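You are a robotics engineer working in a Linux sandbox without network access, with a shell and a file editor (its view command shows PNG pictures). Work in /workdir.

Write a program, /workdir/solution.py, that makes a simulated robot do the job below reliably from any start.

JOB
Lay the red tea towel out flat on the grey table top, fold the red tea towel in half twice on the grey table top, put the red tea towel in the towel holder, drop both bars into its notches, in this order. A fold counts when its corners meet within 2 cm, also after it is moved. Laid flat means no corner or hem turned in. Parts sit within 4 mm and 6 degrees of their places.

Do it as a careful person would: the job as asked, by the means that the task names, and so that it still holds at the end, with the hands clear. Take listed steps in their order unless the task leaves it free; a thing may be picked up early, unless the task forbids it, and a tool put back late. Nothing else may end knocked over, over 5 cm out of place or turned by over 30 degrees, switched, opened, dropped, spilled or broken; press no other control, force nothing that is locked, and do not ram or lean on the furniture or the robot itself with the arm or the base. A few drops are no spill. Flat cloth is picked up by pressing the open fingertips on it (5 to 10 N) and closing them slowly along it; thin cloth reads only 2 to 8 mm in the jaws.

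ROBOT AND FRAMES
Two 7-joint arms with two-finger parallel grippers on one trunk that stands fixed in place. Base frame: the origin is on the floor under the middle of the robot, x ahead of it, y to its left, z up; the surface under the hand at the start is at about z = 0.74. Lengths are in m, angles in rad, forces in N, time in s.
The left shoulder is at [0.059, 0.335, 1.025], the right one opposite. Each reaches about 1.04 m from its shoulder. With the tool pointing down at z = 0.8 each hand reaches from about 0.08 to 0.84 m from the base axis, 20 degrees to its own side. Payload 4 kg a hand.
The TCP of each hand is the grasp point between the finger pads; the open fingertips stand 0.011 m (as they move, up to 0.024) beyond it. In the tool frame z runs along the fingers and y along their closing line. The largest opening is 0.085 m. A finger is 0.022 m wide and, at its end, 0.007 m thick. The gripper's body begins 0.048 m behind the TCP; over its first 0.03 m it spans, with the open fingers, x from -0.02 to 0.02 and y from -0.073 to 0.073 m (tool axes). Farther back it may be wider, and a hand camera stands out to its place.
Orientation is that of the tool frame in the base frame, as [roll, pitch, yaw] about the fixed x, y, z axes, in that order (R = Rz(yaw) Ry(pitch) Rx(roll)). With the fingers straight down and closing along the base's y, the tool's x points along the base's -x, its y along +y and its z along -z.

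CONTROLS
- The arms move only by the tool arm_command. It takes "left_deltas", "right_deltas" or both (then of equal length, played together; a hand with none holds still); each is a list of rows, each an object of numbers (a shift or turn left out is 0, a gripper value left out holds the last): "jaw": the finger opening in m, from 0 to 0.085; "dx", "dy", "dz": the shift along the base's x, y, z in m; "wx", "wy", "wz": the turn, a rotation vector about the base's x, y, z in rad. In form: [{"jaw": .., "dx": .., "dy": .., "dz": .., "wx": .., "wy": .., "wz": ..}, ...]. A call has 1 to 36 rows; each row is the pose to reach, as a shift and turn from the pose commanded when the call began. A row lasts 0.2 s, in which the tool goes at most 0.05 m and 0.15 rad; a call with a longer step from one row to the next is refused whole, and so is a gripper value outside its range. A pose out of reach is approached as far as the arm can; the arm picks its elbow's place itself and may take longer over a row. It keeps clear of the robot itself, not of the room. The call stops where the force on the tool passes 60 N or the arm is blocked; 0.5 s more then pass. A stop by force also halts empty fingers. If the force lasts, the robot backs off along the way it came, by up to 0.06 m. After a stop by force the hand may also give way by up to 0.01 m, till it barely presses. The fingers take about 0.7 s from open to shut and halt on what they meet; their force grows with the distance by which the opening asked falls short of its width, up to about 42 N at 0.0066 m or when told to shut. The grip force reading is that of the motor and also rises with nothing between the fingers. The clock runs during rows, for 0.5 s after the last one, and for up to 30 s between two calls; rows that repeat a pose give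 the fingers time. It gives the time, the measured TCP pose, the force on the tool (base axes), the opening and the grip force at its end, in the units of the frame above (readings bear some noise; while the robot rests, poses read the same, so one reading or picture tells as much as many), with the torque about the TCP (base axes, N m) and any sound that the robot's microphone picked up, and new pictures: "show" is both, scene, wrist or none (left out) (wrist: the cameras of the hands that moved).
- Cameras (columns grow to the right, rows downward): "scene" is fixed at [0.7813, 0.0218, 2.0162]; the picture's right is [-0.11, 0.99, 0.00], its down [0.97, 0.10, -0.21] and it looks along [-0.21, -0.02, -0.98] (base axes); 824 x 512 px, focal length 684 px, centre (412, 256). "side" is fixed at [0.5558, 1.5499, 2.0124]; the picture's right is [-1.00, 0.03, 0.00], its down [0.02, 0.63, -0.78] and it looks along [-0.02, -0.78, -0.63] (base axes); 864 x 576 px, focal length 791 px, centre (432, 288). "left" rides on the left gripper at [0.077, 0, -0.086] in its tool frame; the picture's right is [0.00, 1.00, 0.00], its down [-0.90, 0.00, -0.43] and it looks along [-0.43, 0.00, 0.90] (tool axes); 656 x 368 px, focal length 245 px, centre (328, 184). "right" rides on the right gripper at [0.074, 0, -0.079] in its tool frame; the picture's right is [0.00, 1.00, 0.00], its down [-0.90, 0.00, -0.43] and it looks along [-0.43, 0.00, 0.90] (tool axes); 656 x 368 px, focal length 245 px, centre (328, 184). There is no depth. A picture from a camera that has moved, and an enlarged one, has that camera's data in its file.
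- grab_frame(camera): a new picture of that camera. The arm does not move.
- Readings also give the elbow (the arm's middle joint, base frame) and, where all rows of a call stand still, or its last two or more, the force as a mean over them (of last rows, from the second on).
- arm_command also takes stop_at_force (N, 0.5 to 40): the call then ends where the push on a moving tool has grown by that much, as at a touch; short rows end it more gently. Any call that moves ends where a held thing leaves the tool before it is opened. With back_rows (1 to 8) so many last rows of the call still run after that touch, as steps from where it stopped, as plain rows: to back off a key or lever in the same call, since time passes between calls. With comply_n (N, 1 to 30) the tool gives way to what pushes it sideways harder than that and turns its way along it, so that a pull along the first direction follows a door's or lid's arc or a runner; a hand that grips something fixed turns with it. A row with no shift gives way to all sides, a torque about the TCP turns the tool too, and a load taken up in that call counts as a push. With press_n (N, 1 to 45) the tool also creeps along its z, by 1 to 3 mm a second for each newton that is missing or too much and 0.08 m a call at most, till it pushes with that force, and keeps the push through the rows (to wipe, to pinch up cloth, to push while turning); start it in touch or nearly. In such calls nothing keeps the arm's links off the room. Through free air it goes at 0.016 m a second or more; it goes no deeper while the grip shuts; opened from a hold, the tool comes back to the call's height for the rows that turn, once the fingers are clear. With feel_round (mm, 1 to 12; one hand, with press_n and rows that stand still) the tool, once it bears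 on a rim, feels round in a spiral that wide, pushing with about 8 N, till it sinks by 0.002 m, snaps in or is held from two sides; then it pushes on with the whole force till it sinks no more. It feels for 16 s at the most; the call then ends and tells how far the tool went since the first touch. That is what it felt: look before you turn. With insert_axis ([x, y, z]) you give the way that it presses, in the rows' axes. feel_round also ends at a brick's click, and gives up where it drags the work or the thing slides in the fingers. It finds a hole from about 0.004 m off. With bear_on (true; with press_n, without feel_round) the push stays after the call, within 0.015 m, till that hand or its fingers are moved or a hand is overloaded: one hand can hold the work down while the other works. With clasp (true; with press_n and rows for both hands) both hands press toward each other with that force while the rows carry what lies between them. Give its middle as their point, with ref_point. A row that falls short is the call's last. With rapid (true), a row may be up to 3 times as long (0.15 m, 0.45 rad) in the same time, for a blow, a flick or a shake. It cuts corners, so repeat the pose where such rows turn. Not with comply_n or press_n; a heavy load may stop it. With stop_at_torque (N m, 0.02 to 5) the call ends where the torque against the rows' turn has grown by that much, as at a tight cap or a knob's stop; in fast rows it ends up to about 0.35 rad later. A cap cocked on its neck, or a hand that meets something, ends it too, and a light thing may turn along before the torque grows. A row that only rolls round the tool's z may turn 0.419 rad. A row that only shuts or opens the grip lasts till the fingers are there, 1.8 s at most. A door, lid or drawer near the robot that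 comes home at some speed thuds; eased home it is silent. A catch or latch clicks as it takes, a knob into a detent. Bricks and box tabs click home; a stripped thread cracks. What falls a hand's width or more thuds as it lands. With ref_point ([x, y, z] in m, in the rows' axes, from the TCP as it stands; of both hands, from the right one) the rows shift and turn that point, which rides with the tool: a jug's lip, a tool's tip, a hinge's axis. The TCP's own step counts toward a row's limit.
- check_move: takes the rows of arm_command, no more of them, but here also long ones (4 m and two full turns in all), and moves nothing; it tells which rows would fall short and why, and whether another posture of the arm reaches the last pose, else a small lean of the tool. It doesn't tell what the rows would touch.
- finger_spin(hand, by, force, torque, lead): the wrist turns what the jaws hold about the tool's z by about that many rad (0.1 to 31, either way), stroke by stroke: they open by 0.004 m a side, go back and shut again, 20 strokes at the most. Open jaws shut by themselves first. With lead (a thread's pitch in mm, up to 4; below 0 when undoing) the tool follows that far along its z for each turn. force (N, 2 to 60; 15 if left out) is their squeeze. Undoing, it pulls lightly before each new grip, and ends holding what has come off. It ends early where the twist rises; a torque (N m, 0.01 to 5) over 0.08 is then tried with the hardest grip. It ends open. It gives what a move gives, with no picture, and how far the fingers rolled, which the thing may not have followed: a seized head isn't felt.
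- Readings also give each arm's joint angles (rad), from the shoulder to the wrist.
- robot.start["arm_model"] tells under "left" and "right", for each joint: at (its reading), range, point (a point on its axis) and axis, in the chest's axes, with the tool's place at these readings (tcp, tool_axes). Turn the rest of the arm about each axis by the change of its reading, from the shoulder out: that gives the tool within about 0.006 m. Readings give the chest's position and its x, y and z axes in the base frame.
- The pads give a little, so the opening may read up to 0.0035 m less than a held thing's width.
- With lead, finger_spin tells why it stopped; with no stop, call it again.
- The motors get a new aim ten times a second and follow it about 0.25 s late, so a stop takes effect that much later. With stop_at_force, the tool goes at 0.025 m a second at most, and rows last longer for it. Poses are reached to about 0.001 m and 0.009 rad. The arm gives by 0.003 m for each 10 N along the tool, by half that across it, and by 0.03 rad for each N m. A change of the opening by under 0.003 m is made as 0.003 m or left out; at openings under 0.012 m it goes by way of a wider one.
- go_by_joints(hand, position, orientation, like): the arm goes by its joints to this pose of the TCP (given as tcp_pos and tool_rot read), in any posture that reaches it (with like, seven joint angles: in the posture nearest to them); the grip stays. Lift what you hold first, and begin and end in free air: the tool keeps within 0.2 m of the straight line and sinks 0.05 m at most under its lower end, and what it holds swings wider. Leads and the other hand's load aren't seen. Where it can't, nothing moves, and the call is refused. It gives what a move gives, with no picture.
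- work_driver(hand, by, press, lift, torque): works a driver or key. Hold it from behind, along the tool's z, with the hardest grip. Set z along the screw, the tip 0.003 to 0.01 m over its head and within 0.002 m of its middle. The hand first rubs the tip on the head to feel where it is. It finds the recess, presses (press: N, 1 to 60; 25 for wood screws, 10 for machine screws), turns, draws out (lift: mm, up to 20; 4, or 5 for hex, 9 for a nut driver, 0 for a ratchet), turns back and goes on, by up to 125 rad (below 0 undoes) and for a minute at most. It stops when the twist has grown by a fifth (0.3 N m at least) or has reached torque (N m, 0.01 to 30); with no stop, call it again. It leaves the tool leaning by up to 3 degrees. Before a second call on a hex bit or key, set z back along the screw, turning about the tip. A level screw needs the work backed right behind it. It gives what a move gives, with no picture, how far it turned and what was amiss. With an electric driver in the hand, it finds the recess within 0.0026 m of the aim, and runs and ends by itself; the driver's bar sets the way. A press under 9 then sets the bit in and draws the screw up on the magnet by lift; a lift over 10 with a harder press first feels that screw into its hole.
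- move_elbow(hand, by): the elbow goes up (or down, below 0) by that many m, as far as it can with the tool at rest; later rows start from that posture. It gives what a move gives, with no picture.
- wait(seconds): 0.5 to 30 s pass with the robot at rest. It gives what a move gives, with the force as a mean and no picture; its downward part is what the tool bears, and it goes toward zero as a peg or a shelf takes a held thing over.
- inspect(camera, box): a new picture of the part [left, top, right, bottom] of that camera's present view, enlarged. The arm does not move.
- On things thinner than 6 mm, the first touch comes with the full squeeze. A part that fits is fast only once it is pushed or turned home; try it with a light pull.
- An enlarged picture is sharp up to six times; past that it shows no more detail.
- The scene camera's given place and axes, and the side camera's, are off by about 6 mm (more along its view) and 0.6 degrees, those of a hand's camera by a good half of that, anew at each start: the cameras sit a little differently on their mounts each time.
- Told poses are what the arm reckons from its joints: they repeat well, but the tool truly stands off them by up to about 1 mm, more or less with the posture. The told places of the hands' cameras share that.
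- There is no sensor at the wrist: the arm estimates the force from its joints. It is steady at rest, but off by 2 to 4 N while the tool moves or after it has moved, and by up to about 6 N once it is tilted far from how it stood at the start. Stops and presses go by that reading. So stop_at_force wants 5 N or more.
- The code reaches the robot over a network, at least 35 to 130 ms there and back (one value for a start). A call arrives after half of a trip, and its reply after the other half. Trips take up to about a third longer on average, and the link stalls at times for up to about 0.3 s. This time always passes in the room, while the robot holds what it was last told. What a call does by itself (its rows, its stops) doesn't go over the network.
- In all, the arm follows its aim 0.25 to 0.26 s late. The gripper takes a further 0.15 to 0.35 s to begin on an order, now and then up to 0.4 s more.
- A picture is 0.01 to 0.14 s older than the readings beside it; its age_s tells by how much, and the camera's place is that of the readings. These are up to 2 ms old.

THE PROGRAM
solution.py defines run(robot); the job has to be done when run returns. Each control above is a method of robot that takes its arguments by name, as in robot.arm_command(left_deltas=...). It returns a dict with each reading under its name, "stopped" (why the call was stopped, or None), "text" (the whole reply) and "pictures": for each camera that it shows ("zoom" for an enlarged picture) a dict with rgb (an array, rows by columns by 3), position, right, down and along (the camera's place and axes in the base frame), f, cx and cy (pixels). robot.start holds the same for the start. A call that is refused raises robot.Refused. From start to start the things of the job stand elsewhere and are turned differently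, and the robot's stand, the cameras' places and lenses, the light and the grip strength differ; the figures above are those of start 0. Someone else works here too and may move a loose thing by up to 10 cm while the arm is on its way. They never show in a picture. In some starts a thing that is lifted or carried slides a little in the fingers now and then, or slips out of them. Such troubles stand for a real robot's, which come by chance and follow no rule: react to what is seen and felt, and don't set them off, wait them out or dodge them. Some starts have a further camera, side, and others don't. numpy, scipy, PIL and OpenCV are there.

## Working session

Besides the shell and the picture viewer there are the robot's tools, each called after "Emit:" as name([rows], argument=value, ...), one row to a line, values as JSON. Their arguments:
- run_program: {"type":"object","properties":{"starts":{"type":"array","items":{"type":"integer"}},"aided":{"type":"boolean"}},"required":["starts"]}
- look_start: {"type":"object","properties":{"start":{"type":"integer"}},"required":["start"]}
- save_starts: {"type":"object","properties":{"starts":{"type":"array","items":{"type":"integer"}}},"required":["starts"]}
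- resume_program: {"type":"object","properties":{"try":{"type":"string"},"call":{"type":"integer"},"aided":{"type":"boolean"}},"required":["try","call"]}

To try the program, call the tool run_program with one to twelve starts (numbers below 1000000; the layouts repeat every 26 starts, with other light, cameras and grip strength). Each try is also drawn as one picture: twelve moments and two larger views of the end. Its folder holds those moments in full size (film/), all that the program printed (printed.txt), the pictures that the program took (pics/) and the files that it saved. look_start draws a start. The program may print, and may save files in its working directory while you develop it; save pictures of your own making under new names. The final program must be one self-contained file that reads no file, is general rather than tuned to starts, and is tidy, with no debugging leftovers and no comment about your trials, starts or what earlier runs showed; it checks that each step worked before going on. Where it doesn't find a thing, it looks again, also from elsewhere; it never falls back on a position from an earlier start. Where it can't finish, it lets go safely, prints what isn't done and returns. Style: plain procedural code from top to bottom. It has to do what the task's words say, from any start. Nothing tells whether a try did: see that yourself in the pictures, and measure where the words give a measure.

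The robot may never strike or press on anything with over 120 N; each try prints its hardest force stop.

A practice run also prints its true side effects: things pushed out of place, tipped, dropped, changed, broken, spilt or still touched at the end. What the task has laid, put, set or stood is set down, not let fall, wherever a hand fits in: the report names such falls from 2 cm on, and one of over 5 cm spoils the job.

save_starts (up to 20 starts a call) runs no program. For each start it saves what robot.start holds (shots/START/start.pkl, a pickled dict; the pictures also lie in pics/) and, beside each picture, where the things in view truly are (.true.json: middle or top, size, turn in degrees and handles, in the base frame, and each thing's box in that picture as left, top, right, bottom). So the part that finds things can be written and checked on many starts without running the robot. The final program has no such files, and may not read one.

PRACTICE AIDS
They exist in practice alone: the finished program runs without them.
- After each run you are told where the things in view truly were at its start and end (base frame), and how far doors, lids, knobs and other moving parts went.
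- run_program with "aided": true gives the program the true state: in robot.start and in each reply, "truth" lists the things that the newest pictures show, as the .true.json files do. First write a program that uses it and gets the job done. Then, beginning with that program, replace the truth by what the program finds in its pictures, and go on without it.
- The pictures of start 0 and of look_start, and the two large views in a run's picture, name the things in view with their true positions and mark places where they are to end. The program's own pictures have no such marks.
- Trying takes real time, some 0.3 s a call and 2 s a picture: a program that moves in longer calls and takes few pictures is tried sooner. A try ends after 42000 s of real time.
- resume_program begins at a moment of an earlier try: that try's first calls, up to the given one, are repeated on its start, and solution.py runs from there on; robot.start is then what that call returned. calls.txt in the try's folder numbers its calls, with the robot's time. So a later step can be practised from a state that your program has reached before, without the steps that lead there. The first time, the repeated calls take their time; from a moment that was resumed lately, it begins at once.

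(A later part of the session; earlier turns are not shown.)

```bash
cd /workdir; cat find.py cloth.py
```

```text
# ---------------------------------------------------------------- finding the table, the holder and the bars

def ramp(values, zero, one):
    return np.clip((values - zero) / (one - zero), 0.0, 1.0)


def looks_like(rgb, shown):
    """How much each place looks like the table, the holder's pale wood and a bar's dark wood, from 0 to 1."""
    red, yellow, light = tints(rgb, shown)
    return {"table": ramp(np.hypot(red, yellow), 0.13, 0.07) * ramp(np.abs(light), 0.7, 0.45),
            "holder": ramp(yellow, 0.08, 0.42) * ramp(red, 0.8, 0.6),
            "bar": ramp(red, 0.1, 0.3) * ramp(red, 0.95, 0.75) * ramp(light, -0.05, -0.3) * ramp(yellow - 0.5 * red, 0.25, 0.15)}


def table_edge(pics, low, high, axis, sign):
    """Where between low and high the grey top begins (sign 1) or ends (sign -1) along x (axis 0) or y (axis 1); None if not seen."""
    cell, steps, seen = 0.002, 0.0, 0.0
    for pic in pics:
        rgb, shown = from_above(pic, low, high, 0.0, cell)
        if shown.sum() > 500:
            rgb = cv2.blur(rgb, (7, 1) if axis == 0 else (1, 7))
            grey, plain = looks_like(rgb, shown)["table"] > 0.3, tints(rgb, shown)[0] < 0.4
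            tone, grey, plain, shown = (np.moveaxis(a, axis, 0)[::-sign] for a in (np.log(rgb + 6.0), grey, plain, shown))
            shown = ndimage.binary_erosion(shown[:-4] & shown[4:], np.ones((1, 9)))
            change = np.minimum(np.linalg.norm(tone[4:] - tone[:-4], axis=2), 0.15)
            steps, seen = steps + (change * (shown & grey[:-4] & plain[4:])).sum(1), seen + shown.sum(1)
    rows = np.arange(low[axis], high[axis], cell)[::-sign][2:-2]
    step = steps / np.maximum(seen, 100) * np.ones(len(rows))
    sharp = np.flatnonzero(step > max(0.05, 0.7 * step.max()))
    return float(np.mean(rows[sharp[sharp < sharp[0] + 5]])) if len(sharp) else None


def best_match(pic, kind, low, high, height, shape, ring, angles):
    """Candidates (score, x, y, angle), the best first, for a filled rectangle of that kind with a clear ring round it."""
    cell = 0.004
    rgb, shown = from_above(pic, low, high, height, cell)
    likeness = looks_like(cv2.GaussianBlur(rgb, (0, 0), 0.5), shown)[kind].astype(np.float32)
    field = np.where(shown, likeness - 0.5, 0.0).astype(np.float32)
    reach = np.arange(-(k := int(norm(shape) / 2 / cell) + 8), k + 1) * cell
    x, y = np.meshgrid(reach, reach, indexing="ij")
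    scores = []
    for angle in angles:
        out = np.maximum(np.abs(x * math.cos(angle) + y * math.sin(angle)) - shape[0] / 2, np.abs(y * math.cos(angle) - x * math.sin(angle)) - shape[1] / 2)
        inside, outside = (out < 0) & (out > -0.012), (out > 0.004) & (out < 0.004 + ring)
        scores.append(cv2.filter2D(field, -1, (inside / inside.sum() - outside / outside.sum()).astype(np.float32), borderType=cv2.BORDER_CONSTANT))
    score, turned = np.max(scores, 0), np.argmax(scores, 0)
    peaks = np.argwhere((score == ndimage.maximum_filter(score, 7)) & (score > 0.3))
    return sorted(((score[i, j], low[0] + i * cell, low[1] + j * cell, angles[turned[i, j]]) for i, j in peaks), reverse=True)


def placed(pose, points):
    """Points given in a thing's own axes, in the base frame."""
    return pose[:2] + np.outer(points[:, 0], along(pose[2])) + np.outer(points[:, 1], across(along(pose[2])))


def fit_edges(pic, kind, pose, model):
    """Refines a pose (x, y, angle, height of the foot) by edge points (u, v, top, bottom, outward u, outward v); None if they don't fit."""
    pose, model, eye = np.array(pose, float), np.array(model, float), np.array(pic["position"])
    rgb, shown = from_above(pic, pose[:2] - 0.3, pose[:2] + 0.3, 0.0, 0.004)
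    for reach in (0.021, 0.006, 0.003):
        steps = np.arange(-reach - 0.003, reach + 0.0031, 0.00025)
        points, normals = placed(pose, model), placed(np.r_[0.0, 0.0, pose[2]], model[:, 4:])
        z = TOP + np.where(np.sum((eye[:2] - points) * normals, 1) < 0, model[:, 2], model[:, 3])
        xy = points[:, None] + steps[:, None] * normals[:, None]
        colours, free = sample(pic, np.dstack([xy, np.broadcast_to(z[:, None] + pose[3], xy.shape[:2])]))
        like = looks_like(np.vstack([colours.reshape(-1, 3), rgb[shown]]), np.r_[np.zeros(free.size, bool), np.ones(shown.sum(), bool)])
        like = like[kind][:free.size].reshape(free.shape)
        slope = np.abs(ndimage.gaussian_filter1d(colours[..., 0] - colours[..., 2], 3, axis=1, order=1, mode="nearest"))
        edge = (slope / (np.median(slope.max(1)) + 1e-6))[:, 12:-12] * ramp(like[:, :-24] - like[:, 24:], 0.1, 0.4)
        edge *= free[:, :-24] & free[:, 24:]
        good = edge.max(1) > 0.35
        if min(np.sum(good & (model[:, 4:] @ side > 0.5)) for side in ((1, 0), (-1, 0), (0, 1), (0, -1))) < 3:
            return None
        rays = ((points + steps[12:-12][edge.argmax(1)][:, None] * normals - eye[:2]) / (eye[2] - z - pose[3])[:, None])[good]

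        def misfit(p):
            return np.sum((eye[:2] + rays * (eye[2] - z[good] - p[3])[:, None] - placed(p, model[good])) * normals[good], 1)

        fit = optimize.least_squares(misfit, pose, loss="soft_l1" if reach > 0.01 else "cauchy", f_scale=0.0006)
        pose = fit.x
    S["fit"] = (kind, int(good.sum()), len(good), round(float(np.median(np.abs(fit.fun))), 5))
    return pose if np.median(np.abs(fit.fun)) < 0.0012 and good.mean() > 0.35 else None


def rough_holder(pic, low, high):
    """The holder's pose (x, y, angle of its short sides, 0), or None."""
    found = best_match(pic, "holder", low, high, RIM, HOLDER, 0.016, np.radians(np.arange(-45, 46, 3)))
    return np.r_[found[0][1:], 0.0] if found else None


def exact_holder(pic, pose):
    clear = [v for v in np.linspace(-0.156, 0.156, 53) if abs(abs(v) - NOTCH_AT - 0.003) > 0.032]
    model = [(s * HOLDER[0] / 2, v, RIM, 0.0, s, 0) for s in (-1, 1) for v in clear]
    model += [(u, s * HOLDER[1] / 2, RIM, 0.0, 0, s) for s in (-1, 1) for u in np.linspace(-0.11, 0.11, 25)]
    return fit_edges(pic, "holder", pose, model)


def rough_bars(pic, low, high):
    """The poses (x, y, angle, height of the foot) of the bars that the picture shows, the plainest first."""
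    found, bars = [], []
    for foot in (0.0, 0.02, NOTCH_FLOOR - 0.004, 0.055):
        matches = best_match(pic, "bar", low, high, foot + CAP / 2, (BAR, SHAFT), 0.008, np.radians(np.arange(-88, 91, 2)))
        found += [(*match, foot) for match in matches]
    for score, *pose in sorted(found, reverse=True):
        if score > 0.42 and all(abs((pose[:2] - b[:2]) @ across(along(b[2]))) > 0.025 or abs(wrap(pose[2] - b[2], math.pi)) > 0.4 for b in bars):
            bars.append(np.array(pose))
    return bars[:2]


def exact_bar(pic, pose):
    model = [(u, s * SHAFT / 2, (CAP + SHAFT) / 2, (CAP - SHAFT) / 2, 0, s) for s in (-1, 1) for u in np.linspace(-0.105, 0.105, 12)]
    model += [(s * BAR / 2, v, CAP - 0.001, 0.001, s, 0) for s in (-1, 1) for v in np.linspace(-0.007, 0.007, 10)]
    return fit_edges(pic, "bar", pose, model)
# ---------------------------------------------------------------- handling cloth

def finger_short(jaw):
    """How far the open fingertips stay behind the place of the shut ones."""
    return 0.013 * (jaw / 0.085) ** 2.3


def level_lean(hand, xy, yaw, most=0.5):
    """A lean about the closing line that reaches xy, so that both fingertips meet the table together."""
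    return reach_lean(hand, at(xy, 0.0), way=along(yaw), most=most)


def side_yaw(hand):
    """The yaw at which the hand's camera stands toward the other hand."""
    return math.pi - SIDE[hand] * math.pi / 2


def zone_view(pics, height=0.002):
    table = S["table"]
    return cloth_view(pics, np.array([table["near"] - 0.03, table["middle"] - 0.42]), np.array([table["far"], table["left"] + 0.03]), height)


def survey_pictures(x=None):
    """Looks at the free part of the table with both hands' cameras."""
    table = S["table"]
    x = table["front"] + 0.13 if x is None else x
    return list(look({h: {**over(h, np.array([x, table["middle"] + SIDE[h] * 0.16]), side_yaw(h), 0.47), "jaw": 0.085} for h in HANDS}).values())


def survey():
    pics = survey_pictures()
    view = zone_view(pics)
    show("survey", view, find_tips(view) if view else (), pics=pics); st("survey")
    if view is None:
        raise Retry("the towel is not seen")
    return {**view, "pics": pics}


def close_look(aims):
    """Looks closely at a tip with each hand, (tip, yaw) for each, and gives the tips as seen from there."""
    pics = look({h: {**over(h, t["point"] + 0.02 * t["inward"], yaw, 0.225, 0.24), "jaw": 0.07} for h, (t, yaw) in aims.items()})
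    found = {}
    for hand, (tip, _) in aims.items():
        view = cloth_view([pics[hand]], tip["point"] - 0.14, tip["point"] + 0.14)
        tips = find_tips(view) if view else []
        show("close" + hand[0], view, tips, pics=[pics[hand]])
        tips = [t for t in tips if norm(t["point"] - tip["point"]) < 0.035 and t["inward"] @ tip["inward"] > 0.5]
        if tips:
            found[hand] = min(tips, key=lambda t: norm(t["point"] - tip["point"]))
        elif view is not None and np.min(np.linalg.norm(view["outline"][view["free"]] - tip["point"], axis=1), initial=1.0) < 0.012:
            found[hand] = tip
        else:
            raise Retry("the towel is not where it was")
    return found


def find_mount(pics, xy):
    """The shift and turn of a hand's camera at which its pictures of the spread towel round xy agree best."""
    x, y = np.meshgrid(*(np.arange(c - 0.18, c + 0.18, 0.003) for c in xy), indexing="ij")
    grid = np.stack([x, y, np.full_like(x, TOP + 0.002)], -1)
    doubt, fix = np.array([0.004, 0.004, 0.012, 0.006, 0.006, 0.006]), np.zeros(6)

    def misfit(fix, blur, shown=None):
        rgb, seen = map(np.array, zip(*(sample(remounted(pic, fix * doubt), grid) for pic in pics)))
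        shown = ndimage.binary_erosion(seen, np.ones((1, 4 * blur + 1, 4 * blur + 1))) if shown is None else shown
        red = ndimage.gaussian_filter(np.log((rgb[..., 0] + 6) / (rgb[..., 1] + 6)), (0, blur, blur))
        return (red - (red * shown).sum(0) / np.maximum(shown.sum(0), 1))[shown], shown

    for blur in (4, 4, 4, 3, 3, 2, 2, 1, 1, 1, 1):
        error, shown = misfit(fix, blur)
        slopes = np.array([(misfit(fix + 0.1 * step, blur, shown)[0] - error) / 0.1 for step in np.eye(6)])
        weighted = slopes / (error.var() + error ** 2) / (60 * blur ** 2)
        fix = fix - np.linalg.solve(weighted @ slopes.T + np.eye(6), weighted @ error + fix)
    log("mount", (fix * doubt).round(4).tolist(), float(error.std()))
    return fix * doubt if np.abs(fix).max() < 4 else np.zeros(6)


def calibrate(view):
    """Finds how the hands' cameras sit on their mounts, from pictures of the spread towel at several yaws and heights."""
    spots = {h: view["middle"] + [0.0, SIDE[h] * 0.16] for h in HANDS}
    shots = [look({h: over(h, spots[h], side_yaw(h) + SIDE[h] * by, height, 0.2) for h in HANDS})
             for by, height in ((0.0, 0.26), (math.pi / 2, 0.3), (math.pi, 0.26), (math.pi, 0.44), (math.pi / 2, 0.44))]
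    pickle.dump((shots, view["pics"], spots), open("calib.pkl", "wb"))
    S["mount"] = {h: find_mount([shot[h] for shot in shots] + [pic], spots[h]) for h, pic in zip(HANDS, view["pics"])}
    S["calibrated"] = True


def edge_from(view, origin, way, band=0.03):
    """How far the outline lies from origin along way."""
    line = view["outline"] - origin
    far = line @ way
    far = far[(np.abs(line @ across(way)) < band) & (far > 0)]
    return float(np.median(far)) if len(far) else 0.0


def outline_box(view, way):
    """The rectangle that fits the outline, its length about along way, and how far the outline falls short of it or spills over it."""
    angle = math.radians(cv2.minAreaRect(view["outline"].astype(np.float32))[2])
    way, middle = along(heading(way) + wrap(angle - heading(way), math.pi / 2)), view["middle"]
    for _ in range(3):
        ahead, behind = (edge_from(view, middle, s * way, 0.06) for s in (1, -1))
        length, middle = ahead + behind, middle + way * (ahead - behind) / 2
        cuts = [middle + s * way * 0.33 * length for s in (1, -1)]
        sides = np.array([[edge_from(view, cut, s * across(way), 0.12 * length) for s in (1, -1)] for cut in cuts])
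        cuts = [cut + across(way) * (left - right) / 2 for cut, (left, right) in zip(cuts, sides)]
        middle, way, breadth = np.mean(cuts, 0), unit(cuts[0] - cuts[1]), sides.sum() / 2
    own = (view["outline"] - middle) @ np.array([way, across(way)]).T
    out = np.max(np.abs(own) - [length / 2, breadth / 2], axis=1)
    blunt = [np.min(np.linalg.norm(own - [u * length / 2, v * breadth / 2], axis=1)) for u in (-1, 1) for v in (-1, 1)]
    box = {"view": view, "middle": middle, "way": way, "length": length, "breadth": breadth, "short": max(-out.min(), 0.7 * max(blunt)), "spill": out.max(),
           "blunt": max(blunt)}
    log("box", middle, round(math.degrees(heading(way)), 1), *(round(float(box[k]), 4) for k in ("length", "breadth", "short", "spill")), np.array(blunt), np.ptp(own, axis=0), "free", float(view["free"].mean()))
    return box


def measure(view, height):
    """Looks at both ends of the spread towel from close above; gives the rectangle that fits it."""
    box = outline_box(view, [0.0, 1.0])
    by = heading(box["way"]) - math.pi / 2
    pics = look({h: over(h, box["middle"] + SIDE[h] * box["way"] * 0.2, side_yaw(h) + by, 0.27, 0.2) for h in HANDS})
    pics = view["pics"] + list(pics.values())
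    view = zone_view(pics, height)
    if view is None:
        raise Retry("the towel is not where it was")
    show("measure", view, pics=pics); log("gaps", gaps())
    return outline_box(view, box["way"])


def shut(jobs):
    """Presses the open fingers down and shuts them while the inner one stays. A job is (inward, gap)."""
    parts = [1.0] * 5 + list(np.linspace(1, 0, 8)[1:]) + [0.0]
    play({h: [{**S[h], "jaw": gap * k, "tip": S[h]["tip"] + np.r_[inward * gap * (1 - k) / 2, 0.0]} for k in parts] for h, (inward, gap) in jobs.items()}, press_n=7)
    st("shut")
    return all(width(hand) > FIRM for hand in jobs)


def pinch(jobs, aside=0.0):
    """Takes the cloth's edge, the outer finger starting just off it. A job is (edge, inward, depth, yaw)."""
    goals, grips = {}, {}
    for hand, (edge, inward, depth, yaw) in jobs.items():
        gap = depth + 0.012
        closing = across(along(yaw)) * np.sign(across(along(yaw)) @ inward)
        xy = edge + inward * depth - closing * gap / 2
        lean = reach_lean(hand, at(xy, 0.0), (0.0, aside), along(yaw), 0.75)
        lean = reach_lean(hand, at(xy, 0.0)) if lean is None else lean
        if lean is None:
            raise Retry("the towel is out of reach")
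        low = 0.007 - finger_short(gap) + 0.011 * math.sin(norm(lean))
        goals[hand] = [{"tip": at(xy, 0.06), "yaw": yaw, "lean": lean, "jaw": gap}, {"tip": at(xy, 0.018)}, {"tip": at(xy, low)}]
        grips[hand] = (closing, gap)
    move(goals, speed=0.18)
    return shut(grips)


def lifts(hands):
    """Lifts what the hands have pinched a little; if one has no firm hold, they set it down again and let go."""
    spots = {h: S[h]["tip"] for h in hands}
    if all(width(hand) > FIRM for hand in hands):
        try:
            move({h: {"tip": at(spots[h], 0.075)} for h in hands}, speed=0.13, hold=1)
        except Retry as why:
            log("   lift:", str(why)[:70], [width(h) for h in hands])
        if all(holds(hand) for hand in hands):
            return True
        move({h: {"tip": at(spots[h], 0.012)} for h in hands}, speed=0.13)
    log("weak")
    let_go(hands)
    return False


def check_hold(*hands):
    for hand in hands:
        if not holds(hand):
            raise Retry("the %s hand is empty" % hand)


def let_go(hands=HANDS, jaw=0.04):
    """Opens the hands where they are and lifts them clear."""
    move({h: [{"jaw": jaw}, {}, {}, {}, {"tip": at(S[h]["tip"], max(0.1, S[h]["tip"][2] - TOP))}] for h in hands})


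def put_down():
    """Draws whatever cloth still hangs from the hands well onto the table, and lets go."""
    hands = [h for h in HANDS if holds(h) and S[h]["tip"][2] > TOP + 0.05]
    if len(hands) == 1:
        hand, table = hands[0], S["table"]
        move({OTHER[hand]: [{"jaw": 0.04}, {"tip": S[OTHER[hand]]["tip"] + [0.0, -SIDE[hand] * 0.1, 0.08]}, park(OTHER[hand], table["middle"])]})
        move({hand: [{"tip": at([table["front"] + x, table["middle"]], z), "lean": (0.0, 0.0)} for x, z in ((0.1, 0.55), (0.2, 0.2), (0.3, 0.04))]})
    elif hands:
        shift = at([S["table"]["front"] + 0.25, S["table"]["middle"]], 0.04) - (S["left"]["tip"] + S["right"]["tip"]) / 2
        move({h: [{"tip": S[h]["tip"] + shift * [0.5, 1.0, 0.0]}, {"tip": S[h]["tip"] + shift}] for h in HANDS})
    let_go()


def recover():
    """Puts down what is held; arms that have got into an awkward posture first go back to the one they began in."""
    for _ in range(2):
        try:
            put_down()
            if all(abs(joints_of(hand)[2]) < 1.3 for hand in HANDS):
                return
        except Retry as why:
            log("   recover:", str(why)[:70])
        go_home()


def pull_taut(most):
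    """Draws the hands apart along y until the cloth pulls; gives the span."""
    span = abs(S["left"]["tip"][1] - S["right"]["tip"][1])
    if most > span:
        move({h: {"tip": S[h]["tip"] + [0.0, SIDE[h] * (most - span) / 2, 0.0]} for h in HANDS}, speed=0.025, stop_at_force=5)
    check_hold(*HANDS)
    return norm(tip_of("left") - tip_of("right"))


def pair(x, height, span, y=None, **more):
    """Goals for two hands that hold a line along y."""
    y = S["table"]["middle"] if y is None else y
    return {h: {"tip": at([x, y + SIDE[h] * span / 2], height), **more} for h in HANDS}


def together(*pairs):
    return {h: [p[h] for p in pairs] for h in HANDS}


def tip_yaw(hand, tip):
    """The yaw that pinches a tip so that the cloth will face the other hand at yaw pi, and how far reach turns it aside."""
    middle = heading(at(tip["point"], 0.0) - SHOULDER[hand]) + math.pi
    for by in sorted(np.arange(-3.1, 3.11, 0.1), key=abs):
        yaw = middle + wrap(heading(tip["inward"]) - SIDE[hand] * math.pi / 2 + by - middle)
        if abs(yaw - middle) < math.pi - 0.25 and level_lean(hand, tip["point"], yaw) is not None:
            return yaw, abs(by)
    return middle, math.pi


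def take_tip(hand, tip):
    """Pinches a tip of the towel along its middle line."""
    for depth in (0.04, 0.046, 0.052):
        tip = close_look({hand: (tip, tip_yaw(hand, tip)[0])})[hand]
        pinch({hand: (tip["point"], tip["inward"], depth, tip_yaw(hand, tip)[0])})
        if lifts([hand]):
            return
    raise Retry("a tip of the towel cannot be pinched")


def park(hand, y):
    """The goal where a hand waits while the other one works round y."""
    y = SIDE[hand] * max(SIDE[hand] * y + 0.33, 0.1)
    return {"tip": at([S["table"]["front"] + 0.02, y], 0.25), "lean": (0.0, 0.0), "yaw": math.pi}


def draw_in(span, length, end, low=0.01, y=None):
    """Lets the held cloth hang beyond the table's near edge and draws it in over that edge, until the hands are at x = end."""
    near = S["table"]["near"]
    legs = [pair(x, z, span, y) for x, z in ((near - 0.04, length + 0.04), (near - 0.04, max(0.08, length - 0.13)), (near + 0.04, 0.065),
                                               (min(near + 0.13, end - 0.03), max(low, 0.028)), (end - 0.01, max(low, 0.016)), (end, low))]
    for leg in legs:
        for hand in HANDS:
            leg[hand]["lean"] = (0.0, 0.0)
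    move(together(*legs[:2]), speed=0.2); st("over")
    check_hold(*HANDS)
    move(together(*legs[2:]), speed=0.17)
    check_hold(*HANDS); st("laid")


def take_lowest(holder):
    """Hangs the towel from one hand, draws it in over the table's edge and takes its free end with the other hand."""
    near, middle = S["table"]["near"], S["table"]["middle"]
    taker, side = OTHER[holder], SIDE[holder]
    y = np.clip(0.0, middle - 0.15, middle + 0.15)
    move({holder: [{"tip": at(S[holder]["tip"], 0.2), "lean": (0.0, 0.0)}, {"tip": at([near + 0.12, y], 0.6), "yaw": side_yaw(holder)}],
          taker: park(taker, y)})
    check_hold(holder); st("hang")
    move({holder: [{"tip": at([max(near - 0.07, 0.19), y], height)} for height in (0.6, 0.4)]}, speed=0.2); st("over")
    spot = np.array([near + 0.12, y + side * 0.03])
    reply = move({holder: [{"tip": at([near + 0.1, y + side * 0.03], 0.3)}, {"tip": at([near + 0.43, y + side * 0.15], 0.3)}, {}],
                  taker: [{}, {"yaw": side_yaw(holder), "jaw": 0.06}, over(taker, spot, side_yaw(holder), 0.307)]}, speed=0.2, show="wrist")
    check_hold(holder); st("strip")
    view = zone_view([reply["pictures"][taker]])
    tips = find_tips(view) if view else []
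    show("strip", view, tips, pics=[reply["pictures"][taker]])
    if not tips:
        raise Retry("no free end")
    take_tip(taker, max(tips, key=lambda t: norm(t["point"] - S[holder]["tip"][:2]) + 0.04 * t["clean"]))


def stretch(height, slack, most):
    """Raises both hands with the cloth between them and pulls it taut; gives the span."""
    hang = pair(S["table"]["near"] + 0.08, height, slack, lean=(0.0, 0.0), yaw=math.pi)
    move(hang)
    return pull_taut(most) - 0.007


def lay_diagonal():
    """Lays the towel down doubled along the line between the hands. Gives the hand at which the upper layer's long hem ends."""
    table = S["table"]
    span = stretch(0.33, 0.4, 0.6)
    log("diagonal span", span); st("taut")
    end = max(table["near"] + 0.33, 0.62)
    draw_in(span, 0.29, end, 0.045, table["middle"] + 0.015)
    if span < 0.5:
        return None
    pics = [grab(hand) for hand in HANDS]
    view = zone_view(pics)
    spots = [np.array([end - x, table["middle"] + 0.015 + y]) for x in (0.06, 0.1) for y in (-0.1, -0.05, 0.0, 0.05, 0.1)]
    twist = sum(weave_match(view, spot, [0.0, 1.0]) for spot in spots) if view else 0j
    show("twist", view, marks=spots, pics=pics); log("twist", twist)
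    return "left" if twist.imag < 0 else "right"


def hand_over(hand):
    """Sets one hand's end of the towel down and lifts that hand."""
    move({hand: {"tip": at(S[hand]["tip"][:2] - [0.0, SIDE[hand] * 0.025], 0.014)}}, speed=0.1)
    let_go([hand])


def take_peak(hand):
    """Takes the corner of the upper layer that lies on this hand's side; False if no flat corner is there."""
    held = S[OTHER[hand]]["tip"][:2]
    spot = held + [-0.26, SIDE[hand] * 0.39]
    yaw = side_yaw(OTHER[hand])
    pic = look({hand: {**over(hand, spot, yaw, 0.357), "jaw": 0.07}})[hand]
    view = zone_view([pic])
    tips = find_tips(view) if view else []
    show("peak", view, tips, pics=[pic])
    tips = [t for t in tips if norm(t["point"] - spot) < 0.1 and t["angle"] < 2.0 and t["weave"] > 0.3]
    if tips:
        take_tip(hand, max(tips, key=lambda t: norm(t["point"] - held)))
    return bool(tips)


def open_out(view, tips):
    """Finds a diagonal by letting the towel hang, goes on from there to a long hem, and lays the towel down from that."""
    def merit(choice):
        hand, tip = choice
        return (0.5 * tip["clean"] + tip["plain"] - tip["bulk"] + 4 * norm(tip["point"] - view["middle"]) + 1.5 * tip["point"][0]
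                - 0.7 * tip_yaw(hand, tip)[1] - norm(tip["point"] - SHOULDER[hand][:2]))

    holder, tip = max(((h, t) for h in HANDS for t in tips), key=merit)
    move({OTHER[holder]: park(OTHER[holder], tip["point"][1])})
    take_tip(holder, tip)
    for _ in range(3):
        take_lowest(holder)
        keeper = lay_diagonal()
        holder = keeper or OTHER[holder]
        hand_over(OTHER[holder])
        if keeper and take_peak(OTHER[holder]):
            span = stretch(0.39, 0.38, LONG)
            log("hem span", span); st("taut")
            draw_in(span, SHORT, S["table"]["front"] + SHORT - 0.015, 0.014)
            break
    let_go()


def long_hems(view, tips):
    """The pairs of corners, the left one first, that a straight long hem joins."""
    pairs = []
    for a, b in zip(tips, tips[1:] + tips[:1]):
        a, b = sorted((a, b), key=lambda t: -t["point"][1])
        way = unit(a["point"] - b["point"])
        hem = np.linspace(a["point"], b["point"], 12)
        straight = all(np.min(np.linalg.norm(view["outline"] - p, axis=1)) < 0.045 for p in hem)
        square = all(1.2 < t["angle"] < 2.05 and t["weave"] > 0.3 for t in (a, b))
        if straight and square and way[1] > 0.75 and LONG - 0.06 < norm(a["point"] - b["point"]) < LONG + 0.025:
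            pairs.append((a, b))
    return pairs


def lay_from_hem(ends, deeper):
    """Takes a long hem by its corners, lets the towel hang from it, and draws it in over the table's edge."""
    way = unit(ends[0]["point"] - ends[1]["point"])
    inward = across(way) * np.sign(across(way) @ ends[0]["inward"])
    yaws = {h: side_yaw(h) + heading(way) - math.pi / 2 for h in HANDS}
    tips = close_look({h: (t, yaws[h]) for h, t in zip(HANDS, ends)})
    pinch({h: (t["point"] - SIDE[h] * 0.014 * way, inward, 0.033 + deeper, yaws[h]) for h, t in tips.items()})
    if not lifts(HANDS):
        return False
    span = norm(S["left"]["tip"] - S["right"]["tip"])
    hang = pair(S["table"]["near"] + 0.08, SHORT + 0.04, span - 0.004)
    for hand in HANDS:
        hang[hand].update(yaw=side_yaw(hand), lean=(0.0, 0.0))
    move(hang)
    check_hold(*HANDS)
    draw_in(span - 0.002, SHORT, S["table"]["front"] + SHORT - 0.02, 0.008)
    if inward[0] > 0:
        move({h: [{"jaw": 0.04, "tip": S[h]["tip"] + [0.018, 0.0, 0.0]}, {}, {}, {}, {"tip": S[h]["tip"] + [0.055, 0.0, 0.0]}] for h in HANDS}, speed=0.08)
    let_go()
    return True


def is_flat(box):
    return box["length"] > LONG - 0.016 and box["breadth"] > SHORT + 0.003 and max(box["short"], box["spill"], box["blunt"]) < 0.0105


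def lay_flat():
    """Works on the towel until it lies flat with its long hems along y; gives the rectangle that fits it."""
    lays = misses = 0
    for _ in range(P["tries"]):
        try:
            view = survey()
            spread = view["area"] / (LONG * SHORT)
            log("spread", spread)
            if spread > 0.8 and not S["calibrated"]:
                calibrate(view)
                continue
            if spread > 0.92 and lays >= 2 and is_flat(box := measure(view, 0.002)):
                return box
            tips = find_tips(view)
            hems = long_hems(view, tips)
            log("hems", [(a["point"].round(3).tolist(), b["point"].round(3).tolist()) for a, b in hems])
            if hems and misses < 3 and lays < (5 if spread > 0.8 else 1):
                laid = lay_from_hem(min(hems, key=lambda e: e[0]["point"][0] + e[1]["point"][0]), 0.004 * misses)
                lays, misses = (lays + 1, 0) if laid else (lays, misses + 1)
            else:
                lays = misses = 0
                open_out(view, tips)
        except Retry as why:
            log("again:", why)
            lays = 0
            recover()
    raise Trouble("the towel does not lie flat")
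```

```bash
cd /workdir; cat fold.py main.py exp.py
```

```text
# ---------------------------------------------------------------- folding

def pinch_ridge(spots, closing, gap, base=0.0):
    """Presses both fingertips of each hand on the cloth and shuts them evenly, so that a ridge rises at its spot."""
    goals = {}
    for hand, xy in spots.items():
        yaw = pick_yaw(hand, at(xy, 0.0), closing, near=side_yaw(hand))
        lean = level_lean(hand, xy, yaw)
        if lean is None:
            raise Retry("the towel is out of reach")
        low = 0.008 - finger_short(gap) + 0.011 * math.sin(norm(lean))
        goals[hand] = [{"tip": at(xy, base + height), "yaw": yaw, "lean": lean, "jaw": gap} for height in (0.06, 0.02, low)]
    move(goals, speed=0.18)
    play({h: [{**S[h], "jaw": gap * k} for k in [1.0] * 6 + list(np.linspace(1, 0, 8)[1:]) + [0.0]] for h in spots}, press_n=8)
    st("shut")


def strip_y():
    """Where along y the doubled towel is laid: as near the robot's middle as the table allows."""
    return np.clip(0.05, S["table"]["middle"], S["table"]["left"] - LONG / 2 - 0.02)


def first_fold(box):
    """Lifts the flat towel by its long middle line, so that it hangs doubled, and draws it in over the table's edge."""
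    middle, way, table = box["middle"], box["way"], S["table"]
    for inset, gap in ((0.016, 0.034), (0.022, 0.04), (0.016, 0.03)):
        pinch_ridge({h: middle + SIDE[h] * way * (box["length"] / 2 - inset) for h in HANDS}, across(way), gap)
        if lifts(HANDS):
            break
    else:
        raise Retry("the towel's middle cannot be pinched")
    span, y = norm(S["left"]["tip"] - S["right"]["tip"]), strip_y()
    move({h: {**goal, "yaw": side_yaw(h)} for h, goal in pair(middle[0], 0.21, span - 0.006, y).items()}, speed=0.15); st("hang")
    check_hold(*HANDS)
    draw_in(span - 0.003, SHORT / 2, table["front"] + SHORT / 2 - 0.01, 0.01, y)
    let_go(jaw=0.014)


def to_edge(strip):
    """Takes the doubled towel by the ends of its fold and draws it in again, but leaves its hems hanging over the table's edge."""
    way, out, view = strip["way"], -across(strip["way"]), strip["view"]
    inside, jobs = strip["middle"] + out * (strip["breadth"] / 2 - 0.03), {}
    for hand in HANDS:
        point = inside + SIDE[hand] * way * (edge_from(view, inside, SIDE[hand] * way, 0.012) - 0.018)
        jobs[hand] = (point + out * edge_from(view, point, out, 0.01), -out, 0.024, side_yaw(hand) + heading(out))
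    pinch(jobs)
    if not lifts(HANDS):
        raise Retry("the doubled towel is not firmly held")
    span, y = norm(S["left"]["tip"] - S["right"]["tip"]), strip_y()
    move({h: {**goal, "yaw": side_yaw(h)} for h, goal in pair(S["table"]["near"] + 0.1, 0.21, span - 0.004, y).items()}, speed=0.15)
    draw_in(span - 0.002, SHORT / 2, S["table"]["near"] + 0.125, 0.007, y)
    ends = [S[hand]["tip"][:2] for hand in HANDS]
    loosen(HANDS)
    return ends


def raise_flap(edge):
    """Pinches the fold's left end and bends it back, so that it stays raised and a finger can later push against it."""
    def bent(aside, angle):
        tip = at(edge - [0.023, 0.0], 0.003 + 0.011 * abs(math.sin(aside)) + 0.007 * math.sin(angle))
        return {"tip": tip, **yaw_and_lean(turn([0.0, -angle, 0.0]) @ tool_axes(math.pi / 2, (0.0, aside)), math.pi / 2)}

    def cost(choice):
        spans = [posture("left", g["tip"], tool_axes(g["yaw"], g["lean"]))[0] for g in (bent(choice[0], choice[1] * k) for k in (0.0, 0.5, 1.0))]
        return 10 * (min(spans) < 0.278) + abs(choice[0]) - 3 * choice[1]

    aside, angle = min(((a, b) for a in np.linspace(-0.55, 0.55, 23) for b in np.linspace(0.1, 0.55, 10)), key=cost)
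    log("flap lean", np.array([angle, aside]))
    pinch({"left": (edge, along(math.pi), 0.024, math.pi / 2)}, aside)
    check_hold("left")
    move({"left": [bent(aside, angle * k) for k in (0.5, 1.0, 0.5, 0.0)]}); st("bent")
    loosen(["left"]); jw("left", "flap")


def loosen(hands):
    """Opens the hands a little, away from the cloth that lies behind them, and lifts them."""
    move({h: [{"jaw": 0.012, "tip": S[h]["tip"] + [0.004, 0.0, 0.001]}, {}, {}, {}, {"tip": at(S[h]["tip"] + [0.004, 0.0, 0.0], 0.06)}] for h in hands})


def see_fold(hand, guess, side, inset, yaw):
    """Looks at the left (side 1) or right (side -1) end of the fold; gives the point of its edge that lies so far from that end."""
    pic = look({hand: {**over(hand, guess, yaw, 0.24, 0.2), "jaw": 0.06}})[hand]
    view, outward = cloth_view([pic], guess - 0.13, guess + 0.13, 0.008), along(side * math.pi / 2)
    if view is not None:
        point = guess - [0.025, 0.0] - 0.035 * outward
        point = point + outward * (edge_from(view, point, outward, 0.008) - inset)
        edge = point + [edge_from(view, point, along(0.0), 0.01), 0.0]
        show("fold", view, marks=[guess, edge], pics=[pic]); log("fold end", guess, edge)
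        if norm(edge - guess - [0.012, 0.0]) < 0.035:
            return edge
    raise Retry("the towel is not where it was")


def take_fold(hand, edge, depth, yaw):
    return pinch({hand: (edge, along(math.pi), depth, yaw)})


def second_fold(end, start):
    """Swings the right end of the doubled towel over onto its left end, with its corners outside the table's edge, and takes both ends."""
    move({"right": [{"tip": at(start, 0.15)}, park("right", start[1])]})
    raise_flap(see_fold("left", end, 1, 0.018, 0.5 * math.pi))
    edge = see_fold("left", end, 1, 0.018, 0.5 * math.pi); st("E2")
    if not take_fold("left", see_fold("left", start, -1, 0.018, 1.5 * math.pi), 0.023, 1.5 * math.pi):
        raise Retry("the towel's right end is not firmly held")
    return swing(edge)


def swing(edge):
    start, end = S["left"]["tip"][:2], edge - [0.02, 0.0]
    legs = [{"tip": at(start + part * (end - start) - [back, 0.0], height), "yaw": 1.5 * math.pi - angle, "lean": (0.0, 0.0)} for part, back, height, angle in SWING]
    if P["jaws"]:
        for a, b in ((0, 7), (7, 9)):
            move({"left": legs[a:b]}, speed=0.15); st("swing"); zoom("scene", at(end - [0.06, 0.16], 0.05), 0.18, "swing")
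        legs = legs[9:]
    move({"left": legs}, speed=0.15); st("door"); jw("left", "landed")
    check_hold("left")
    for depth in (0.026, 0.03, 0.026):
        loosen(["left"]); jw("left", "loose")
        if P["jaws"]: zoom("scene", at(end - [0.06, 0.08], 0.0), 0.16, "door")
        take_fold("left", edge, depth, 0.5 * math.pi); jw("left", "pair")
        spot = S["left"]["tip"]
        move({"left": {"tip": at(spot, 0.04)}}, speed=0.1, hold=1); st("try"); jw("left", "try")
        both = width("left") > BOTH_HALVES
        move({"left": {"tip": at(spot, 0.008)}}, speed=0.1)
        if both:
            return (start + end) / 2 + [0.0, 0.02]
    raise Retry("only one half of the folded towel is held")


def square_up(crease):
    """Takes the other end of the first fold too, lets the layers hang straight, and lays the towel down beside the holder."""
    table = S["table"]
    edge = see_fold("right", crease, -1, 0.032, math.pi / 2)
    for depth in (0.03, 0.037, 0.044):
        if take_fold("right", edge, depth, math.pi / 2):
            break
        jw("right", "weak")
        let_go(["right"])
    else:
        raise Retry("the folded towel is not firmly held")
    jw("right", "C")
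    span, y = norm(S["left"]["tip"] - S["right"]["tip"]) - 0.002, max(table["middle"] - 0.06, -0.2)
    move(pair(table["near"] + 0.07, 0.21, span, y, lean=(0.0, 0.0), yaw=math.pi / 2), speed=0.15, hold=2)
    st("hang"); log("gaps", gaps()); jw("left", "hang")
    check_hold(*HANDS)
    if width("left") < BOTH_HALVES:
        raise Retry("only one half of the folded towel is held")
    end = np.clip(S["holder"][0] + 0.07, table["front"] + 0.19, 0.68)
    draw_in(span, SHORT / 2, end, 0.012, y)
    let_go(jaw=0.03)
    move({"left": park("left", y + 0.1)})
    return np.array([end - 0.07, y])


def see_stack(hand, middle, way, base=0.0):
    """Looks at the twice folded towel from above; gives the rectangle that fits it."""
    for _ in range(4):
        pic = look({hand: {**over(hand, middle, math.pi + wrap(heading(way) - math.pi / 2, math.pi), 0.32, 0.2), "jaw": 0.085}})[hand]
        view = cloth_view([pic], middle - 0.3, middle + 0.3, base + 0.008)
        if view is None:
            break
        show("stack", view, pics=[pic]); log("gaps", gaps())
        if view["free"].all() and norm(view["middle"] - middle) < 0.04:
            return outline_box(view, way)
        middle = view["middle"]
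    raise Retry("the folded towel is not seen whole")


def check_shape(box, length, breadth, slack, what):
    """Makes sure that the outline is a rectangle of about that size, as it is only when the layers lie on each other."""
    if max(abs(box["length"] - length), abs(box["breadth"] - breadth), box["short"] - 0.003, box["spill"] - 0.002) > slack:
        raise Retry("the corners of the %s do not meet" % what)


def trail(hold, course, end, down):
    """Points (xy, course) on which to lead the towel, like a trailer, until it lies straight along down behind end."""
    axle, path = hold - 0.17 * along(course), []
    while not path or (end - hold) @ along(down) > 0.0025 and len(path) < 250:
        wish = down - math.atan((axle - end) @ across(along(down)) / 0.12)
        hold = hold + 0.005 * along(course + np.clip(2.5 * wrap(wish - course), -0.9, 0.9))
        course += wrap(heading(hold - axle) - course)
        axle = hold - 0.17 * along(course)
        path.append((hold, course))
    return path[::-6][::-1]


def into_holder(box):
    """Takes the folded towel by the middle of its second fold and leads it over the holder's side wall, its open end trailing."""
    way, holder = box["way"], S["holder"]
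    down = holder[2] - math.pi / 2
    edge = box["middle"] + way * edge_from(box["view"], box["middle"], way, 0.015)
    if not pinch({"right": (edge, -way, 0.027, heading(way) + 1.5 * math.pi)}):
        raise Retry("the folded towel is not firmly held")
    jw("right", "carry")
    end = holder[:2] + along(down) * (box["length"] / 2 - 0.02)
    goals = []
    for i, (xy, course) in enumerate(trail(S["right"]["tip"][:2], heading(way), end, down)):
        height = min(0.03 * (i + 1.5), np.interp(norm(end - xy), [0.0, 0.03, 0.12, 0.2], [0.024, 0.035, 0.065, 0.07]))
        goals.append({"tip": at(xy, height), "yaw": course + 1.5 * math.pi, "lean": (0.0, 0.0)})
    for part in (goals[:2], goals[2:]):
        if part:
            move({"right": part}, speed=0.12); st("carry"); log("gaps", gaps())
        check_hold("right")
    let_go(["right"], jaw=0.03)


def check_in_holder(length, breadth):
    """Makes sure that the towel lies inside the holder's walls, folded as it was."""
    holder = S["holder"]
    box = see_stack("right", holder[:2], along(holder[2] - math.pi / 2), 0.008); st("in")
    own = (box["view"]["outline"] - holder[:2]) @ np.array([along(holder[2]), across(along(holder[2]))]).T
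    if np.any(np.abs(own) > HOLDER / 2 - 0.008):
        raise Retry("the towel does not lie inside the holder")
    check_shape(box, length, breadth, P["slack3"], "towel in the holder")


def fetch_back():
    """Lifts the towel out of the holder or off its wall, if it lies there, and puts it on the free part of the table."""
    for _ in range(4):
        holder, _ = see_holder()
        pic = look({"right": over("right", holder[:2] + [0.0, 0.1], math.pi, 0.44, 0.22)})["right"]
        view = cloth_view([pic], holder[:2] - 0.3, holder[:2] + [0.3, 0.55], 0.015)
        show("fetch", view)
        if view is None:
            return
        cells = np.argwhere(view["mask"][::4, ::4]) * 4
        points, depth = cells * view["cell"] + view["low"], ndimage.distance_transform_edt(view["mask"])[tuple(cells.T)] * view["cell"]
        beyond = np.max(np.abs((points - holder[:2]) @ np.array([along(holder[2]), across(along(holder[2]))]).T) - HOLDER / 2, axis=1)
        if beyond.min() > 0.0:
            return
        best = np.argmax(np.minimum(depth, 0.03) + np.minimum(np.abs(beyond), 0.06))
        move({"left": park("left", S["table"]["middle"])})
        pinch_ridge({"right": points[best]}, [0.0, 1.0], 0.05, 0.016 if beyond[best] < 0 else 0.006)
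        if holds("right"):
            move({"right": {"tip": at(points[best], 0.55)}}, speed=0.15)
        put_down()
# ---------------------------------------------------------------- the job

def find_holder():
    """Finds the holder roughly in the first pictures, or else in new ones with the hands moved aside."""
    pics = [S["now"]["pictures"][name] for name in ("scene", "right", "left")]
    for y in (0.45, 0.15, None):
        for pic in pics:
            if (pose := rough_holder(pic, *EVERYWHERE)) is not None:
                return pose
        if y is not None:
            pics = list(look({h: {"tip": at([0.4, SIDE[h] * y], 0.4), "yaw": math.pi} for h in HANDS}).values()) + [grab("scene")]
    raise Trouble("the holder is not found")


def table_edges(pics):
    x, y = S["holder"][:2]
    return np.array([table_edge(pics, (0.12, y + 0.26), (x - 0.1, y + 0.7), 0, 1),
                     table_edge(pics, (x - 0.2, y + 0.55), (x + 0.25, y + 1.0), 1, -1)], float)


def set_zone(near, left, right):
    S["wall"] = left - TABLE[1]
    S["table"] = {"near": near, "front": max(near + 0.035, 0.37), "far": near + TABLE[0], "left": left, "right": right,
                  "middle": max((left + right) / 2, right + LONG / 2 + 0.025)}


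def find_zone(scene):
    """Finds the table's near and left edges and the room that holder and bars leave; an edge counts once two looks agree on it."""
    x, y = S["holder"][:2]
    seen = [table_edges([scene])]
    near, left = np.where(np.isnan(seen[0]), (x - 0.3, y + 0.8), seen[0])
    set_zone(near, left, y + HOLDER[1] / 2)
    edges = np.full(2, np.nan)
    for step in (0.1, 0.03, 0.17, 0.0):
        seen.append(table_edges(survey_pictures(S["table"]["front"] + step)))
        edges = np.where(np.isnan(edges) & (np.abs(seen[-1] - seen[:-1]) < 0.035).any(0), seen[-1], edges)
        log("edges", seen[0], seen[-1])
        if not np.isnan(edges).any():
            break
    else:
        raise Trouble("the table's edges are not found")
    xy = S["holder"][:2] - [0.12, 0.0]
    pic = look({"right": over("right", xy, math.pi, 0.47)})["right"]
    pose = rough_holder(pic, xy - 0.4, xy + 0.4)
    S["holder"] = S["holder"] if pose is None else pose
    ends = [bar[1] + abs(math.sin(bar[2])) * BAR / 2 for bar in rough_bars(pic, xy - 0.4, xy + 0.4)]
    set_zone(*edges, max([p[1] for p in box_corners(S["holder"], HOLDER, 0.0)] + ends))
    log("zone", {k: round(float(v), 3) for k, v in S["table"].items()}, S["holder"], np.array(ends))


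def stow_towel():
    """Lays the towel flat, folds it twice and puts it in the holder; whenever a check fails, it begins again."""
    for _ in range(P["attempts"]):
        carried = False
        try:
            flat = lay_flat(); log("FLAT")
            length, breadth = flat["length"] / 2, flat["breadth"] / 2
            first_fold(flat); log("FOLD1")
            strip = measure(survey(), 0.004)
            check_shape(strip, flat["length"] + 0.001, breadth, P["slack1"], "first fold")
            middle = square_up(second_fold(*to_edge(strip))); log("FOLD2")
            down = along(see_holder()[0][2] - math.pi / 2)
            stack = see_stack("right", middle, down); st("stack")
            check_shape(stack, length, breadth, P["slack2"], "second fold")
            carried = True
            into_holder(stack); log("IN")
            check_in_holder(length, breadth)
            return
        except Retry as why:
            log("AGAIN:", str(why)[:70])
            if carried:
                let_go(["right"])
                fetch_back()
            recover()
    raise Trouble("the towel does not lie folded in the holder")
def saved_view(folder):
    import glob
    pics,_=pickle.load(open(sorted(glob.glob(f'/workdir/runs/{folder}/v*_measure.pkl'))[-1],'rb')); return zone_view(pics,0.004)
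def jz(h,tag): keep(tag,note(S['robot'].inspect(camera=h,box=[258,150,398,229]))['pictures']['zoom']['rgb'])
def tryit(f,*a,**k):
    try: return f(*a,**k)
    except Retry as e: log('RETRY',str(e)[:70])
def next_variant():
    q=open('/workdir/queue.txt').read().strip().split('\n'); open('/workdir/queue.txt','w').write('\n'.join(q[1:])+'\n')
    log('VARIANT',q[0]); P.update(eval('dict('+q[0]+')'))
def pics(tag,hands=('left',)):
    if P.get('fake'): return
    for h in hands:
        p=snap(h,tag+h[0]); dump(tag+h[0],p)
def kpair():
    if P.get('fake'): return np.array([S['right']['tip']+[-0.0,0.05,-0.155]]*2)
    c=tc(); return c[np.argsort(np.linalg.norm(c-S['right']['tip'],axis=1))[:2]]
def krel(tag):
    k=kpair(); log(tag,'K-E',k[0]-S['right']['tip'],k[1]-S['right']['tip'],'lying',lying()[:2])
def lying():
    if P.get('fake'): return P['lying']
    c=tc(); return c[np.argsort(np.linalg.norm(c-S['right']['tip'],axis=1))[2:]].mean(0)
def take_end(strip):
    way, out = strip["way"], -across(strip["way"])
    guess = strip["middle"] + out * strip["breadth"] / 2 - way * (strip["length"] / 2 - 0.018)
    move({"left": park("left", strip["middle"][1])})
    edge = see_fold("right", guess, -1, 0.018, 1.5 * math.pi)
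    for depth in (0.024, 0.03, 0.036):
        take_fold("right", edge, depth, 1.5 * math.pi); jw('right','E')
        if lifts(["right"]):
            return S["right"]["tip"][:2]
    raise Retry("no E")
def door(start,u,back,h,angle): return {"tip":at(start+[-back,u],h),"yaw":1.5*math.pi-angle,"lean":(0.,0.)}
def swing_out(start):
    legs=[door(start,*x) for x in ((0.07,0.06,0.14,0.4),(0.15,0.11,0.2,0.9),(0.23,0.13,0.22,1.57),(0.3,0.13,0.22,2.0),(0.35,0.13,0.215,2.3))]
    move({"right":legs[:3]},speed=0.15,hold=1); krel('mid')
    watch_={"tip":at(start+[-0.13,0.53],0.15),"yaw":math.pi/2,"lean":(0.,-1.1),"jaw":0.085}
    move({"right":legs[3:4],"left":watch_},speed=0.15,hold=1); krel('u30'); pics('u30')
    move({"right":legs[4:]},speed=0.15,hold=2); krel('u35'); pics('u35'); st('flag')
    if not P.get('fake'): zoom('scene',S['right']['tip']-[0,0.03,0.12],0.2,'flag')
def take_flag(corner):
    top=S["right"]["tip"]+0.018*along3(S["right"]["yaw"])
    hem=unit(top-corner); plane=np.r_[along(P['az']),0.]
    inward=unit(-plane-(-plane@hem)*hem)
    pitch=np.clip(math.asin(-inward[2]),0.35,0.7); log('hem',hem,'inward',inward,pitch)
    lean=unit(inward[:2])*(math.pi/2-pitch)
    goal={"tip":corner+0.02*hem+P['kdepth']*inward,"yaw":heading(lean)+math.pi,"lean":lean,"jaw":0.085}
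    goal["yaw"]=math.pi/2+wrap(goal["yaw"]-math.pi/2)
    z=tool_axes(goal["yaw"],lean)[:,2]
    move({"left":{**goal,"tip":goal["tip"]-0.075*z}},speed=0.15,hold=1); pics('before')
    move({"left":goal},speed=0.1,hold=1); krel('in'); pics('in')
    play({"left":[{**S['left'],'jaw':0.085*k} for k in (0.8,0.6,0.4,0.25,0.12,0,0,0)]}); krel('K'); st('K'); pics('K')
    check_hold('left')
    return (S["right"]["tip"]-S["left"]["tip"])@hem
def along3(yaw): return np.r_[along(yaw),0.]
def both(hem_corner,breadth,span,short,h,tilt):
    e=hem_corner+[breadth-0.02,-short]
    return {"right":{"tip":at(e-[0,0.018],h[0]),"yaw":math.pi/2,"lean":(0.,0.)},"left":{"tip":at(e-[span,P['kdepth']-P['arc']],h[1]),"yaw":math.pi,"lean":(0.17,-tilt)}}
def land(span,breadth):
    move(both(lying()[:2],breadth,span-0.003,0.13,(0.18,0.18),0.55),speed=0.12,hold=1); st('level'); log('span',span,gaps()); pics('level',HANDS)
    check_hold(*HANDS); c=lying()[:2]
    move(together(*[both(c,breadth,span-0.002,*x) for x in ((0.06,(0.11,0.11),0.6),(0.02,(0.05,0.055),0.7),(0.0,(0.011,0.018),0.7))]),speed=0.1); st('landed'); log(gaps()); pics('landed',HANDS)
    l,r=S['left']['tip'],S['right']['tip']
    move({"left":[{"jaw":0.022,"tip":l+[0,0,0.006]},{},{},{},{"tip":l+[0,0.04,0.012]},{"tip":at(l+[0,0.06,0],0.1)}],
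          "right":[{"jaw":0.012,"tip":r+[0.004,0,0.001]},{},{},{},{"tip":at(r+[0.004,0,0],0.05)},{"tip":at(r+[0.004,-0.03,0],0.12)}]}); st('free'); log(gaps())
    move({"left":park("left",c[1])})
    return c+[breadth/2,-0.125]
P.update(az=math.pi/2,kdepth=0.028,arc=0.005)
def survey_poses(start,poses):
    for u,back,h,angle,ly in poses:
        move({"right":{**door(start,u,back,h,angle),"lean":(0.,ly)}},speed=0.2,hold=2)
        c=tc(); E=S['right']['tip']; k=c[2:].mean(0)-E; e=unit(k); out=unit(np.cross([1.,0,0],e)); d=c[3]-c[2]
        log((u,back,h,angle,ly),'K',k,'d',d,'out %.1f rad %.1f'%(d@out*1000,d@e*1000),'lean',S['right']['lean'],c[0][1].round(3))
```

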